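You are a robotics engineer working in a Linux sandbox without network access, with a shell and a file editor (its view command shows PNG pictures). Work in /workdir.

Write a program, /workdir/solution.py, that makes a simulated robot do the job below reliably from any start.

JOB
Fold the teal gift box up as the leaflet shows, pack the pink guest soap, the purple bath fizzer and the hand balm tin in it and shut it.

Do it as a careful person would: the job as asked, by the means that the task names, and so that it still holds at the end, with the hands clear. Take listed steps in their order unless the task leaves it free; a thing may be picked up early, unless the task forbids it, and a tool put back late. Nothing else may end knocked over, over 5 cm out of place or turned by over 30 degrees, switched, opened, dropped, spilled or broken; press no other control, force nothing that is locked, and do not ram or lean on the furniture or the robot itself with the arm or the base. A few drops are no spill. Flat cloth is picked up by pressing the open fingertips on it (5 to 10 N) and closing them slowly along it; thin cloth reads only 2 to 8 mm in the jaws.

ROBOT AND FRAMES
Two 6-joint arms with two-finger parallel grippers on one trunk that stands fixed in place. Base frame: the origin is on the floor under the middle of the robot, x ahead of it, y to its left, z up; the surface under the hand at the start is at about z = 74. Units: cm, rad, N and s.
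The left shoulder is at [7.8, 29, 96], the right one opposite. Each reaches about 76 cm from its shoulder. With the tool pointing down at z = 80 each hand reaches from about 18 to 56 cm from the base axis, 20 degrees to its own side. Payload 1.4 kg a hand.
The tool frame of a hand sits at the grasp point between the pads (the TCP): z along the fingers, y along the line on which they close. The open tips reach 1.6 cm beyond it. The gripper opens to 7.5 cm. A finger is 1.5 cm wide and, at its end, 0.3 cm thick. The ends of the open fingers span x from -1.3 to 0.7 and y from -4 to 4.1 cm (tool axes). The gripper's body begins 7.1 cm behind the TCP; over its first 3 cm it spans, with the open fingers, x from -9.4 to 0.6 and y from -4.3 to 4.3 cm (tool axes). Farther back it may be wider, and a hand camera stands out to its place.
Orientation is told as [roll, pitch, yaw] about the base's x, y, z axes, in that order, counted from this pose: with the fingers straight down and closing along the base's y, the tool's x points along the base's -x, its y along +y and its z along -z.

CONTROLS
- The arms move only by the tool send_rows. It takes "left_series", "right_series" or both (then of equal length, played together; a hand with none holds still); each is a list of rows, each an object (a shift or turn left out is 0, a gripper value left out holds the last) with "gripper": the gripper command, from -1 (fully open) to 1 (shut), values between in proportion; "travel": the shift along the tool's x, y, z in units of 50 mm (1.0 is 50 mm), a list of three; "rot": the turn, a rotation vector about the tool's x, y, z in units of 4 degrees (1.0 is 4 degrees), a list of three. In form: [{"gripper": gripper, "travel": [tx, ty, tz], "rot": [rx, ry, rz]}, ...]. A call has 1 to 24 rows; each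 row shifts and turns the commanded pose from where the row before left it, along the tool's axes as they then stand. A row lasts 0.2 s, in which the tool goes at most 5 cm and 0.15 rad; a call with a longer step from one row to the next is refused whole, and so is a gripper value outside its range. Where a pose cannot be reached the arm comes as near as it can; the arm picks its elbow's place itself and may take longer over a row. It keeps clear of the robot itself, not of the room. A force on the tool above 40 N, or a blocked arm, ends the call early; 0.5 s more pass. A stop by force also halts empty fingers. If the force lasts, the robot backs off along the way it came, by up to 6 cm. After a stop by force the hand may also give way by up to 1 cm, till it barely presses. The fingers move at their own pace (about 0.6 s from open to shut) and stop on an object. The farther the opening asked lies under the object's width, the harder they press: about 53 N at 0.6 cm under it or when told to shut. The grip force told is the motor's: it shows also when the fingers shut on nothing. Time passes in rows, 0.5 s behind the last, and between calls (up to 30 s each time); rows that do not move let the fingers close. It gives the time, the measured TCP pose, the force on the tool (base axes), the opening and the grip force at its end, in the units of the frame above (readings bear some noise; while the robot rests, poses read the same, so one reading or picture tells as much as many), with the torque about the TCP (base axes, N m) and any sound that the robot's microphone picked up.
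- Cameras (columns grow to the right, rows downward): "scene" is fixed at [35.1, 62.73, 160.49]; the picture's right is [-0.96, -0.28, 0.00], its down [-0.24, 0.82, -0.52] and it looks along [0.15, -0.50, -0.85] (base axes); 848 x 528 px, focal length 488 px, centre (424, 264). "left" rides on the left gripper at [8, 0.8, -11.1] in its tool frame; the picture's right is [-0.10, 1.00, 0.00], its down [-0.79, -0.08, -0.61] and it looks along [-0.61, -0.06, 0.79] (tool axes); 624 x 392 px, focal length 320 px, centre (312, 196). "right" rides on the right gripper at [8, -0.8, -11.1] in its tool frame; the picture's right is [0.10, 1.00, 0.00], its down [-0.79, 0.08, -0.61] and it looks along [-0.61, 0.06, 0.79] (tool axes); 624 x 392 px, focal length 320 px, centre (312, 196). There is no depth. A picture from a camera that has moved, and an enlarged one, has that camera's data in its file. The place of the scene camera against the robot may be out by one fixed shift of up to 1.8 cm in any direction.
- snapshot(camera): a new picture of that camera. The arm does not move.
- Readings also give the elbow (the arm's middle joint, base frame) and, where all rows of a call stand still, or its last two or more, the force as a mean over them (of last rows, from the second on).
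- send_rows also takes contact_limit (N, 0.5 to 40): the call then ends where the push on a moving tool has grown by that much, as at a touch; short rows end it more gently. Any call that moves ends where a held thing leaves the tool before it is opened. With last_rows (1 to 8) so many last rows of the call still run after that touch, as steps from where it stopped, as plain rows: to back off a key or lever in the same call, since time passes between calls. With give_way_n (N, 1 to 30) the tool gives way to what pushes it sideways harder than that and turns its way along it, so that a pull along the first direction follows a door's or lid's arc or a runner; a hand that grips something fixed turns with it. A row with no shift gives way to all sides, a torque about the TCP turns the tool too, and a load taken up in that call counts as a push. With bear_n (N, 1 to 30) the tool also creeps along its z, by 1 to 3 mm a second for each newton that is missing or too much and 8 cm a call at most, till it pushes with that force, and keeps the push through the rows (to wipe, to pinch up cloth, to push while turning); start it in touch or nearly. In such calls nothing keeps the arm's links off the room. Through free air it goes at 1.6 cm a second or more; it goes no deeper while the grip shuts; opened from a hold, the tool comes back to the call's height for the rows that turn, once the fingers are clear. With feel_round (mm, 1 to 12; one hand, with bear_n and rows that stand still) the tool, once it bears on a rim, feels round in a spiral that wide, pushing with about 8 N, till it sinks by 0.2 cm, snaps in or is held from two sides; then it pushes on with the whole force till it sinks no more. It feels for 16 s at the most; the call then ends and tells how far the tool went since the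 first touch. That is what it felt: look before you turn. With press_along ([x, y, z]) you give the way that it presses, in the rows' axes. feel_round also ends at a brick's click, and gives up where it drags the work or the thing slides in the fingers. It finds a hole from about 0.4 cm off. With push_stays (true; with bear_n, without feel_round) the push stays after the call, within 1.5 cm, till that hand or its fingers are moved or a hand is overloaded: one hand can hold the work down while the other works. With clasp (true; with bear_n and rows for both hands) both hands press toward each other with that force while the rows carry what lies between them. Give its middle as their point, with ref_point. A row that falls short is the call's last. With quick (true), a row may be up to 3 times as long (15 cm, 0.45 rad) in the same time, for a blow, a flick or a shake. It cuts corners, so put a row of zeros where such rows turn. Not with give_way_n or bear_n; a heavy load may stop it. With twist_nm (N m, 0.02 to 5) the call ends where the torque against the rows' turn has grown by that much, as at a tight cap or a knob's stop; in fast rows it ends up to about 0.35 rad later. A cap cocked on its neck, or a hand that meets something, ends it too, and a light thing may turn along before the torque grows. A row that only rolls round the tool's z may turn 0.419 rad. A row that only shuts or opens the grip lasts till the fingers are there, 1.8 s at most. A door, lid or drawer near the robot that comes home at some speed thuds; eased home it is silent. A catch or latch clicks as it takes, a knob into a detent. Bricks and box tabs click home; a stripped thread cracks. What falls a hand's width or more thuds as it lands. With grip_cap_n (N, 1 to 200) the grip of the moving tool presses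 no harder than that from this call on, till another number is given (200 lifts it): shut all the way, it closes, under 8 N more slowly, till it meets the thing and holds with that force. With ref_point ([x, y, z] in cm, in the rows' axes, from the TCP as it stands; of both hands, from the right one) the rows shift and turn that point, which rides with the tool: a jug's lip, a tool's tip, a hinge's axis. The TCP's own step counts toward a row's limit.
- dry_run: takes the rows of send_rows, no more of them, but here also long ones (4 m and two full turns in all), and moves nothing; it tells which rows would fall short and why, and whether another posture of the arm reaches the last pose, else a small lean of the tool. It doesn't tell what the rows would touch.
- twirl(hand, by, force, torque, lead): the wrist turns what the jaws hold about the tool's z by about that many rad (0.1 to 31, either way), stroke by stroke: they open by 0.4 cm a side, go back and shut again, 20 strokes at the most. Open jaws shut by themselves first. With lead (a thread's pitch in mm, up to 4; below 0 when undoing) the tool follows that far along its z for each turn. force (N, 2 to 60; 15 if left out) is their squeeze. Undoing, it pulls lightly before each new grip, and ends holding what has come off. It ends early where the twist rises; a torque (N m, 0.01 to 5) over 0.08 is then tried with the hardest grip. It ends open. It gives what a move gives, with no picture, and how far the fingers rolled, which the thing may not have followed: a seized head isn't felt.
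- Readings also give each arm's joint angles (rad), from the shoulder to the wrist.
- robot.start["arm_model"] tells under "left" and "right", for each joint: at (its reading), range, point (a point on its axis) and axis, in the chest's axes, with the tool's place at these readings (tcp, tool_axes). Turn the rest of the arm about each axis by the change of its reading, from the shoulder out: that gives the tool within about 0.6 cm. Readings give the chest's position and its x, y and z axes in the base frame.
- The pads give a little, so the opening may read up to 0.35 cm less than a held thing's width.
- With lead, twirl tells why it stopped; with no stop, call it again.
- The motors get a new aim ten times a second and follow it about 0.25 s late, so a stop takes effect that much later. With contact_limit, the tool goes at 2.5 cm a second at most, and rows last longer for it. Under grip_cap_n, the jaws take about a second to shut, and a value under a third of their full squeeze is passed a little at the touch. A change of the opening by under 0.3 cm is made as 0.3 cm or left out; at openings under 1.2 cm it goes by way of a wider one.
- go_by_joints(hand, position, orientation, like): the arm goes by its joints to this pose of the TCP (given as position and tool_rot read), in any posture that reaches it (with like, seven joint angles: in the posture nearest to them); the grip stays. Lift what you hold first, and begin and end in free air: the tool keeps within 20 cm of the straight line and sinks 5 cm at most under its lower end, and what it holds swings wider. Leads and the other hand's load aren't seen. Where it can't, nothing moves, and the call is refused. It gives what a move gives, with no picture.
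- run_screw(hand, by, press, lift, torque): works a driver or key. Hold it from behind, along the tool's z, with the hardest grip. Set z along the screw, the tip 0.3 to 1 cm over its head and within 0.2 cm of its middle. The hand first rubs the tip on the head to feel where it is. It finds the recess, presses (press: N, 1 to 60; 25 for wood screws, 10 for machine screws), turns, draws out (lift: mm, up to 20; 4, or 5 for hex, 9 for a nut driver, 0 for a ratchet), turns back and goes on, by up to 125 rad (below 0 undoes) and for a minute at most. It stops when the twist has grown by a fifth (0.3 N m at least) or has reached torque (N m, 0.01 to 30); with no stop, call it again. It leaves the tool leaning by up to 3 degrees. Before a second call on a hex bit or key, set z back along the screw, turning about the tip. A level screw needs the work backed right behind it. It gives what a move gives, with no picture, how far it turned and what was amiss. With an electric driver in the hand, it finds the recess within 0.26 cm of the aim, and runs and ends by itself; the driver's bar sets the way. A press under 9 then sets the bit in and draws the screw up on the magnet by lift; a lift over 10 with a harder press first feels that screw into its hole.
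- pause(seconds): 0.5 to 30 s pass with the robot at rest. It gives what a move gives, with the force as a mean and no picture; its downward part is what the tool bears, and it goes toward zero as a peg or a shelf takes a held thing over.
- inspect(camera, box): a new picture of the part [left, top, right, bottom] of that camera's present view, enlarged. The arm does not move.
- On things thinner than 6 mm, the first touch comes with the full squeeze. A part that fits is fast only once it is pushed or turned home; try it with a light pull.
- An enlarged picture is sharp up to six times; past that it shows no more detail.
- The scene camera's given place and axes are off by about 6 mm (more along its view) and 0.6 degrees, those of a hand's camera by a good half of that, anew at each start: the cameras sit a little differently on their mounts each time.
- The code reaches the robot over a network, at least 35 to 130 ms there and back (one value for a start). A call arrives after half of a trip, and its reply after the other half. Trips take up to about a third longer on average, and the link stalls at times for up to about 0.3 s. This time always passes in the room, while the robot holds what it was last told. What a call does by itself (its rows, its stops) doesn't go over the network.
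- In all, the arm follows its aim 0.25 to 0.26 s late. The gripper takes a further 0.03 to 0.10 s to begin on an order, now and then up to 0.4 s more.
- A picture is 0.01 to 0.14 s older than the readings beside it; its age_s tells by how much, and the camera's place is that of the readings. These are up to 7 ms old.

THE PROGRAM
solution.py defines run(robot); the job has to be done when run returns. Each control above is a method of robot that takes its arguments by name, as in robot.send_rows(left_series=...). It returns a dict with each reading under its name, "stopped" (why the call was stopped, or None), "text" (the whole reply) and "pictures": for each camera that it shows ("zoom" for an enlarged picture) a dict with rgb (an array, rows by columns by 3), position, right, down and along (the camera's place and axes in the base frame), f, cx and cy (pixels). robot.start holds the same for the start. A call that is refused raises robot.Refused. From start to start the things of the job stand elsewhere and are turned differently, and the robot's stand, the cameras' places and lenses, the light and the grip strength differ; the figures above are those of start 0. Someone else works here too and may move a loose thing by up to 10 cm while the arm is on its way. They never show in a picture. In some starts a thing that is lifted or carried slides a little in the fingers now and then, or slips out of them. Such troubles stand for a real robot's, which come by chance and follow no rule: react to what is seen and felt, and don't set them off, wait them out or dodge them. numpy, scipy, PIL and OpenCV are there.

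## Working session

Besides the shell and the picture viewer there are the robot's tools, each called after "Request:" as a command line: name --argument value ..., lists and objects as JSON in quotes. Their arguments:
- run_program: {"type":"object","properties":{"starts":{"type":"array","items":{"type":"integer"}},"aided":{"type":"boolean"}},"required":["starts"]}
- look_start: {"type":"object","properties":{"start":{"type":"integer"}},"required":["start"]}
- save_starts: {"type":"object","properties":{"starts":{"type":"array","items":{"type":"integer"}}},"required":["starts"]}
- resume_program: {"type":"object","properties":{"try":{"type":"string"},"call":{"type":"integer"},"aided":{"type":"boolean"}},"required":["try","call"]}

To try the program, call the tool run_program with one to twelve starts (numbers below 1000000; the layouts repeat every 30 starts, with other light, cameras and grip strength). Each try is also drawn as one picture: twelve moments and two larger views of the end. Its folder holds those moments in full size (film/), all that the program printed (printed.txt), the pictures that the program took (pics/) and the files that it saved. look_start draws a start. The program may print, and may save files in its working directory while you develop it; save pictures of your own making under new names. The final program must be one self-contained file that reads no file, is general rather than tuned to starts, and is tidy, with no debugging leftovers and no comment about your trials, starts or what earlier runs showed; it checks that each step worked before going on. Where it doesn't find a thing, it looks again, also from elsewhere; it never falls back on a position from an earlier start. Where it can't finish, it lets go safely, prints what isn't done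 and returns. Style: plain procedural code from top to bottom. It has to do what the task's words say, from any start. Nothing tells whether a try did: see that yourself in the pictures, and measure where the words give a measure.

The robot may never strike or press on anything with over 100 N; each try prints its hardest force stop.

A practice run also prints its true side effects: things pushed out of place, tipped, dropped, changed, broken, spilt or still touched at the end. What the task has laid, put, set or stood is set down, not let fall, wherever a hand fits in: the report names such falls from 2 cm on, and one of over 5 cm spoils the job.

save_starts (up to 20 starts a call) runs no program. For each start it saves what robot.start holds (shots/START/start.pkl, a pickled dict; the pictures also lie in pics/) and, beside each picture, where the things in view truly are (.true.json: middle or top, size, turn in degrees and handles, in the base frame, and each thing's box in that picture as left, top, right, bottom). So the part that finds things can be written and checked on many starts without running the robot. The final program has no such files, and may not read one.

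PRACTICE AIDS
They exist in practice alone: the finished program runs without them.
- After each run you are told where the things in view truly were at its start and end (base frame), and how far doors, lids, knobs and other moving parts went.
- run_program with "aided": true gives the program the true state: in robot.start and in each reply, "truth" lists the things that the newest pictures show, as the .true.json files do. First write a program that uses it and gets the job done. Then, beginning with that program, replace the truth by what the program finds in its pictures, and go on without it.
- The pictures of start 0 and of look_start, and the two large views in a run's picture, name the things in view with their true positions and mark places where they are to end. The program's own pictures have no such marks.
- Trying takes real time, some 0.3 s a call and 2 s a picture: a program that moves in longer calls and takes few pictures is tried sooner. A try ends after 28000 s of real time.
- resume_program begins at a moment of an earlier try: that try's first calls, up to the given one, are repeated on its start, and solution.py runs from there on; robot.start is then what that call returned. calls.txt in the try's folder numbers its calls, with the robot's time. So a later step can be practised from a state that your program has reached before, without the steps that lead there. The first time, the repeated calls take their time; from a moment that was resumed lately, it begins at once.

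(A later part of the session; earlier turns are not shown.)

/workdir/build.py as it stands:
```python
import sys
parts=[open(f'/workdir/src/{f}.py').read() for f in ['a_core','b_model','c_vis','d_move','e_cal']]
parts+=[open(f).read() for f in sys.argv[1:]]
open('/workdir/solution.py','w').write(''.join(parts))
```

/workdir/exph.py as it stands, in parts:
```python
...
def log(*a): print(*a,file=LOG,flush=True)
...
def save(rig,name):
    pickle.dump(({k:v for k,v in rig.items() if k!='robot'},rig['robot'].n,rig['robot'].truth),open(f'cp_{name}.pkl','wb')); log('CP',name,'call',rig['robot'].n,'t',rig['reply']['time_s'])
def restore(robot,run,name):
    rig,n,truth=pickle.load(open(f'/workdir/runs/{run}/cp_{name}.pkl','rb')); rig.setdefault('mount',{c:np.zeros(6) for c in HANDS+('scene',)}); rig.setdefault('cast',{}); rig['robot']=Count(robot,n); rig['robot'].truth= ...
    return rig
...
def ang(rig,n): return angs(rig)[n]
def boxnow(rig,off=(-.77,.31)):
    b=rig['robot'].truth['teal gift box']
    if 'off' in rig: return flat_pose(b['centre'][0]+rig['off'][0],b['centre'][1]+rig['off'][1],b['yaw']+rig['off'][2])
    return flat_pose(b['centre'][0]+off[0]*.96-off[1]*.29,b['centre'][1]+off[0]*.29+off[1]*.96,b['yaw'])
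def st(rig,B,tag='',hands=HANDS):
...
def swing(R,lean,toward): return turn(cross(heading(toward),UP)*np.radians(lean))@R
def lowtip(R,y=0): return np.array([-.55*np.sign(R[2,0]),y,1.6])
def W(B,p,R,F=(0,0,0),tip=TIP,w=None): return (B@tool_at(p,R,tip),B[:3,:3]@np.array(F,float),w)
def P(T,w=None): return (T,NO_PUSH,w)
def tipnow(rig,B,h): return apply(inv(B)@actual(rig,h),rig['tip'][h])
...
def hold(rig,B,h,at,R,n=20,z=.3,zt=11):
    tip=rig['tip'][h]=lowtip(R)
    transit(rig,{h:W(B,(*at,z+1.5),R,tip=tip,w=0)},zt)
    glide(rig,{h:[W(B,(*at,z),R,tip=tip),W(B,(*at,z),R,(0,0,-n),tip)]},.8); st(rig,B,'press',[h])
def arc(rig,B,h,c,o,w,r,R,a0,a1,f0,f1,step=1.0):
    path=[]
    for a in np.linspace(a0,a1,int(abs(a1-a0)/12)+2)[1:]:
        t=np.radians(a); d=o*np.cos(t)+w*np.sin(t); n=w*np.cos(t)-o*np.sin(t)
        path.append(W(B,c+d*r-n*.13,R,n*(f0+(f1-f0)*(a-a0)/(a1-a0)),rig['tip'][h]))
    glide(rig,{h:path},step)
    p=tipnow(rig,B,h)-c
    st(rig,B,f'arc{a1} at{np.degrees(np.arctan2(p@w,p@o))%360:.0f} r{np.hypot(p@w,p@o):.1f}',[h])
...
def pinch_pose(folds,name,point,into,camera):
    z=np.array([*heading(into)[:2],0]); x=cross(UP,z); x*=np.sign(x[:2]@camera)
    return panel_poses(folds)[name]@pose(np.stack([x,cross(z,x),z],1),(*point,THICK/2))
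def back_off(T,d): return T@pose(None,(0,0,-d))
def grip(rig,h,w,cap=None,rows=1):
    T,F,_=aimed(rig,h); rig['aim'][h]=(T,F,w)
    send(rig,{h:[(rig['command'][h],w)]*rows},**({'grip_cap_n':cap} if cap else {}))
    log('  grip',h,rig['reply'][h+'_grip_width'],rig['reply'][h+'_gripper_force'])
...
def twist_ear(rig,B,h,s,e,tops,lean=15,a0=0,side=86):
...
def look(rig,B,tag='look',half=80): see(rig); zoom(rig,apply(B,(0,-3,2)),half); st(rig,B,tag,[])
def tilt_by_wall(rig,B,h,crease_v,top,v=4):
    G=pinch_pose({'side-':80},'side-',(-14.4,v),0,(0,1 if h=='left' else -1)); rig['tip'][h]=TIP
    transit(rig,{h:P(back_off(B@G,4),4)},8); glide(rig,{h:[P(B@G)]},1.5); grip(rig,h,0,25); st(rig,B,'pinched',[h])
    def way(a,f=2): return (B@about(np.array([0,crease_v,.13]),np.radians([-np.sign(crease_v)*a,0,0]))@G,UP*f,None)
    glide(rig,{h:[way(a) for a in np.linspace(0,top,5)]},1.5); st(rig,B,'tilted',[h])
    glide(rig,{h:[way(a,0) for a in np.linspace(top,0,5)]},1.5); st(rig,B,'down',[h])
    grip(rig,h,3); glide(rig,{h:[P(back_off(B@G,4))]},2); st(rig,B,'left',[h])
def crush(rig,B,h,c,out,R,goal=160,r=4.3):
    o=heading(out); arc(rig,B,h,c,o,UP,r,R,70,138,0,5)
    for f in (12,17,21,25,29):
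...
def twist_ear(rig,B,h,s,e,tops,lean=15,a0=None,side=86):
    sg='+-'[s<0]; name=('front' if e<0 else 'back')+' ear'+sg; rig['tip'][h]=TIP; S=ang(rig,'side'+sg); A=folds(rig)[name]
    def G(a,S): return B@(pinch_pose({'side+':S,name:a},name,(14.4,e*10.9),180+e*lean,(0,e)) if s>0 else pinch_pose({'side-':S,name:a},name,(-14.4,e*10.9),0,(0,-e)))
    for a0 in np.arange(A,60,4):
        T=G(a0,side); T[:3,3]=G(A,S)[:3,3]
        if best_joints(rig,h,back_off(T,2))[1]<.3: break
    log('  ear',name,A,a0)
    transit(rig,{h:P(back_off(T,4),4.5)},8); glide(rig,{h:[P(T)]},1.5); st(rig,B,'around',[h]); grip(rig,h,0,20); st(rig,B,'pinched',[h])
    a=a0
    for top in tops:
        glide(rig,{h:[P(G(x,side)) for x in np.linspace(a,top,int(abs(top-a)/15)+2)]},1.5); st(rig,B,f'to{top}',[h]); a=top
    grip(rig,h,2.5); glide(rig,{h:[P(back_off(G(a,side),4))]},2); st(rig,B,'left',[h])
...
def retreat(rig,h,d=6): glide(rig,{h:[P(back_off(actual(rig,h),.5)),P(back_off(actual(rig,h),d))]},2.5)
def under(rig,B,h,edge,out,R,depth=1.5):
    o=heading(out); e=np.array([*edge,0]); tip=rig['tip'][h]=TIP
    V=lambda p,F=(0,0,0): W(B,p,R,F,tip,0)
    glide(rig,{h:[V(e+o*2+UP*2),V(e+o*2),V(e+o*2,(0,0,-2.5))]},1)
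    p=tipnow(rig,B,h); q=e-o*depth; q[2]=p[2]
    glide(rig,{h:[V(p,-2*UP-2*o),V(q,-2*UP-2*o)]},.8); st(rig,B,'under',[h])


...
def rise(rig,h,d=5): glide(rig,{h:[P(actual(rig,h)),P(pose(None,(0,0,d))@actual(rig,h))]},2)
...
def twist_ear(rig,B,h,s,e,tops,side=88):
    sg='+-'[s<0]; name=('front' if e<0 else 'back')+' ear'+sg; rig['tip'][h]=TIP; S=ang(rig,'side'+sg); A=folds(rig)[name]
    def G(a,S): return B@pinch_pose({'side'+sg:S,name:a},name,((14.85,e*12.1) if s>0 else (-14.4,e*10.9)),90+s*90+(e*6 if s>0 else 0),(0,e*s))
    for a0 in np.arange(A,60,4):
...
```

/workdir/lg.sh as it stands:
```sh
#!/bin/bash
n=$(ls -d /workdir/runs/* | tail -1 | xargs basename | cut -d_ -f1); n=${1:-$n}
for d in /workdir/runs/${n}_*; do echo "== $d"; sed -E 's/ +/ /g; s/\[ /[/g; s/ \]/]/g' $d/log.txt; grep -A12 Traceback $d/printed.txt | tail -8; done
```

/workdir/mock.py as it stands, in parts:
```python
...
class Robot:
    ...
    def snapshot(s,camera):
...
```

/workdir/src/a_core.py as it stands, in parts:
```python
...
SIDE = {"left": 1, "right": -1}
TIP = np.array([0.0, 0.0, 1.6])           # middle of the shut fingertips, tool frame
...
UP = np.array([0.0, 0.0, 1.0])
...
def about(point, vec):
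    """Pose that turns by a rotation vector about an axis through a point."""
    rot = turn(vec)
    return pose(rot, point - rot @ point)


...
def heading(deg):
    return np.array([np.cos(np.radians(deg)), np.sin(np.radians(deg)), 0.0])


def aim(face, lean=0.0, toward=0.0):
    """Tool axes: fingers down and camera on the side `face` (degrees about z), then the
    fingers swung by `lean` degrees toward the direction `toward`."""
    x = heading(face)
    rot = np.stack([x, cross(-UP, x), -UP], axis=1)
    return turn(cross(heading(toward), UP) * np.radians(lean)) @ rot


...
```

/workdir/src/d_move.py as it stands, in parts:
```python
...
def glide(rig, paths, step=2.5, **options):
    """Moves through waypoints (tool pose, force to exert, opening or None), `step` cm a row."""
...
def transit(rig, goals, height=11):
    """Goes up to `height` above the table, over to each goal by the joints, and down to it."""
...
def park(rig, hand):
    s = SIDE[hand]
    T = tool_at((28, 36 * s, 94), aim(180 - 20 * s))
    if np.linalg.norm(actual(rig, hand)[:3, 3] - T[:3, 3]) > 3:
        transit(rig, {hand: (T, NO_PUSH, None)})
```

```bash
cd /workdir && python3 - <<'EOF'
s=open('exph.py').read()
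s=s.replace("name,(s*14.4,e*10.9),90+s*90,(0,e*s))","name,((14.85,e*12.1) if s>0 else (-14.4,e*10.9)),90+s*90+(e*6 if s>0 else 0),(0,e*s))")
s+='''
def tilt_by_wall(rig,B,h,crease_v,top,v=4):
    G=pinch_pose({'side-':87},'side-',(-14.4,v),-15 if h=='left' else 15,(0,SIDE[h])); rig['tip'][h]=TIP
    transit(rig,{h:P(back_off(B@G,4),3)},8); glide(rig,{h:[P(B@G)]},1.5); grip(rig,h,0,25); st(rig,B,'pinched',[h])
    def way(a,f=2): return (B@about(np.array([0,crease_v,.13]),np.radians([-np.sign(crease_v)*a,0,0]))@G,UP*f,None)
    glide(rig,{h:[way(a) for a in np.linspace(0,top,5)]},1.5); st(rig,B,'tilted',[h])
    glide(rig,{h:[way(a,0) for a in np.linspace(top,0,5)]},1.5); st(rig,B,'down',[h])
    grip(rig,h,3); glide(rig,{h:[P(back_off(B@G,4))]},2); st(rig,B,'left',[h])
'''
open('exph.py','w').write(s)
EOF
cat > exp.py <<'EOF'

def run(robot):
    rig=restore(robot,'040_start48','ears'); B=boxnow(rig); h='right'
    twist_ear(rig,B,'left',1,1,(160,90)); B=boxnow(rig)
    rise(rig,'right'); park(rig,'right')
    hold(rig,B,'left',(0,17),aim(90,35,270),10)
    twist_ear(rig,B,'right',1,-1,(160,90)); B=boxnow(rig)
    save(rig,'ears')
    hold(rig,B,h,(1,-11.3),aim(270,42,90),18)
    tilt_by_wall(rig,B,'left',-8.15,38)
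    R=swing(aim(180,25,90),8,0); retreat(rig,h); rig['tip'][h]=TIP
    transit(rig,{h:W(B,(-2,-22,6),R,w=0)}); rig['robot'].snapshot(camera='right'); st(rig,B,'seen',[h]); B=boxnow(rig)
    hold(rig,B,'left',(2,2),aim(90,40,270),22)
    under(rig,B,h,(-2,-19.1),270,R)
    c=np.array([-2,-8.15,.13])
    for a0,a1 in ((0,40),(40,80)):
        arc(rig,B,h,c,heading(270),UP,9.3,R,a0,a1,2,2)
    if ang(rig,'front')<50: return
    R=aim(180,14,0); s=np.sign(R[1,1]); p=tipnow(rig,B,h)
    glide(rig,{h:[W(B,p,R,(0,2,0))]},1)
    tip=rig['tip'][h]=lowtip(R,4.0*s)
    glide(rig,{h:[W(B,p+(0,.3,0),R,(0,2,0),tip,7.5)]},.6); st(rig,B,'opened',[h])
    save(rig,'front')
    c=np.array([-2,-8.15,5.43])
    for a0,a1,f in ((-10,25,5),(25,55,7),(55,70,7)):
        arc(rig,B,h,c,UP,heading(90),3.8,R,a0,a1,f,f)
    save(rig,'over')
    retreat(rig,'left',12); st(rig,B,'alone',[h])
    for a0,a1,f in ((70,85,8),(85,100,9),(100,115,9),(115,130,8)):
        arc(rig,B,h,c,UP,heading(90),3.8,R,a0,a1,f,f)
    save(rig,'down'); rig['robot'].snapshot(camera='right')
    p=tipnow(rig,B,h)
    for wd,z,f in ((5,2.6,6),(3.5,2,5),(2,1.8,3),(1.2,1.8,2)):
        rig['tip'][h]=lowtip(R,(wd/2+.1)*s)
        glide(rig,{h:[W(B,(-2,min(p[1],-8.3+wd),z),R,(0,0,-f),rig['tip'][h],wd)]*2},.6); st(rig,B,f'close{wd} {rig["reply"]["right_grip_width"]} {rig["reply"]["right_gripper_force"]}',[h])
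    grip(rig,h,0,30); st(rig,B,'shut',[h]); save(rig,'shut')
    rig['robot'].snapshot(camera='right')
    grip(rig,h,2); st(rig,B,'open',[h])
EOF
python3 build.py exph.py exp.py && python3 mock.py 18 040_start48 ears
```

```text
Traceback (most recent call last):
  File "/workdir/mock.py", line 52, in <module>
    S.run(r); print('done',r.t,'cpu',time.time()-t); os.system("grep -E 'MISS|STOP' log.txt | head; tail -%s log.txt"%os.environ.get('N',3))
    ~~~~~^^^
  File "/workdir/solution.py", line 826, in run
    twist_ear(rig,B,'left',1,1,(160,90)); B=boxnow(rig)
    ~~~~~~~~~^^^^^^^^^^^^^^^^^^^^^^^^^^^
  File "/workdir/solution.py", line 809, in twist_ear
    log('  ear',name,A,a0)
                       ^^
UnboundLocalError: cannot access local variable 'a0' where it is not associated with a value
```

Request:
resume_program --try "040_start48" --call 145 --aided true

```text
start 48: the program crashed; ended at 305 s after 0 calls; force stops 0; side effects: wb box inner is still touched; picture: runs/041_start48/film.png
truly, at the start (base frame, cm): teal gift box middle [41.6, 11.6, 74.1], turned 17.0 degrees; pink guest soap middle [29.4, -14.4, 75.2], turned -113.0 degrees; teal gift box inside top [41.5, 11.8, 74.3], turned 17.0 degrees; purple bath fizzer middle [48.6, -14.2, 75.1], turned 37.0 degrees; hand balm tin middle [52.4, -26.2, 75.0], turned 71.0 degrees; teal gift box left side middle [29.8, 8.0, 74.1], turned to 0.0 degrees (shut 90.0, open 0.0); teal gift box left back ear middle [26.7, 18.3, 74.1], turned to 0.0 degrees (shut 90.0, open 0.0); teal gift box left front ear middle [32.9, -2.3, 74.1], turned to -0.0 degrees (shut 90.0, open 0.0); teal gift box back wall middle [38.4, 22.0, 74.1], turned to -0.0 degrees (shut 90.0, open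 0.0); teal gift box front wall middle [44.7, 1.2, 74.1], turned to -0.0 degrees (shut 90.0, open 0.0); teal gift box left lid wing middle [24.5, 28.9, 74.1], turned to 0.0 degrees (shut 90.0, open 0.0); teal gift box wall top middle [45.6, -1.6, 74.1], turned to -0.0 degrees (shut 90.0, open 0.0); teal gift box inner wall middle [46.4, -4.4, 74.1], turned to -0.0 degrees (shut 90.0, open 0.0); teal gift box lid middle [35.4, 31.8, 74.1], turned to 0.0 degrees (shut 90.0, open 0.0); teal gift box right side middle [53.3, 15.2, 74.1], turned to 0.0 degrees (shut 90.0, open 0.0); teal gift box right back ear middle [50.2, 25.5, 74.1], turned to 0.0 degrees (shut 90.0, open 0.0)
truly, at the end (base frame, cm): teal gift box middle [38.1, 0.3, 74.2], turned -1.0 degrees; pink guest soap middle [33.2, -34.2, 75.2], turned 179.0 degrees; teal gift box inside top [38.1, 0.5, 74.3], turned -1.0 degrees; purple bath fizzer middle [43.7, -35.5, 75.1], turned 37.0 degrees; hand balm tin middle [52.4, -26.2, 75.0], turned 71.0 degrees; teal gift box inner wall middle [37.9, -16.5, 74.1], turned to 0.2 degrees (shut 90.0, open 0.0); teal gift box wall top middle [37.9, -13.5, 74.2], turned to 0.3 degrees (shut 90.0, open 0.0); teal gift box left back ear middle [31.3, 8.6, 76.9], turned to 82.2 degrees (shut 90.0, open 0.0); teal gift box front wall middle [38.0, -10.5, 74.2], turned to -0.7 degrees (shut 90.0, open 0.0); teal gift box left front ear middle [31.1, -7.9, 76.9], turned to 80.4 degrees (shut 90.0, open 0.0); teal gift box left side middle [28.3, 0.4, 76.8], turned to 88.0 degrees (shut 90.0, open 0.0); teal gift box back wall middle [38.2, 11.1, 74.2], turned to 0.2 degrees (shut 90.0, open 0.0); teal gift box right front ear middle [45.5, -8.6, 77.3], turned to 69.7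 degrees (shut 90.0, open 0.0); teal gift box right back ear middle [45.7, 9.1, 77.3], turned to 68.9 degrees (shut 90.0, open 0.0); teal gift box left lid wing middle [27.1, 21.9, 74.2], turned to 1.3 degrees (shut 90.0, open 0.0); teal gift box lid middle [38.3, 21.4, 74.1], turned to 0.0 degrees (shut 90.0, open 0.0)
truly, parts that move: teal gift box left side turns from 90 (shut) to 0 (open) degrees: 0 at the start, 0 to 89 on the way, 88 at the end; teal gift box left back ear turns from 90 (shut) to 0 (open) degrees: 0 at the start, -40.2 to 159.3 on the way, 82.2 at the end; teal gift box left front ear turns from 90 (shut) to 0 (open) degrees: -0 at the start, -40.2 to 155.1 on the way, 80.4 at the end; teal gift box back wall turns from 90 (shut) to 0 (open) degrees: -0 at the start, -2 to 0.6 on the way, 0.2 at the end; teal gift box front wall turns from 90 (shut) to 0 (open) degrees: -0 at the start, -2.4 to 0.9 on the way, -0.7 at the end; teal gift box left lid wing turns from 90 (shut) to 0 (open) degrees: 0 at the start, 0 to 1.3 on the way, 1.3 at the end; teal gift box wall top turns from 90 (shut) to 0 (open) degrees: -0 at the start, -0.1 to 0.6 on the way, 0.3 at the end; teal gift box inner wall turns from 90 (shut) to 0 (open) degrees: -0 at the start, -0 to 1.3 on the way, 0.2 at the end
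Traceback (most recent call last):
  File "solution.py", line 826, in run
    twist_ear(rig,B,'left',1,1,(160,90)); B=boxnow(rig)
    ~~~~~~~~~^^^^^^^^^^^^^^^^^^^^^^^^^^^
  File "solution.py", line 809, in twist_ear
    log('  ear',name,A,a0)
                       ^^
UnboundLocalError: cannot access local variable 'a0' where it is not associated with a value
```

```bash
cd /workdir; ./lg.sh | cut -c1-170
```

```text
== /workdir/runs/041_start48
  File "solution.py", line 826, in run
    twist_ear(rig,B,'left',1,1,(160,90)); B=boxnow(rig)
    ~~~~~~~~~^^^^^^^^^^^^^^^^^^^^^^^^^^^
  File "solution.py", line 809, in twist_ear
    log('  ear',name,A,a0)
                       ^^
UnboundLocalError: cannot access local variable 'a0' where it is not associated with a value
```

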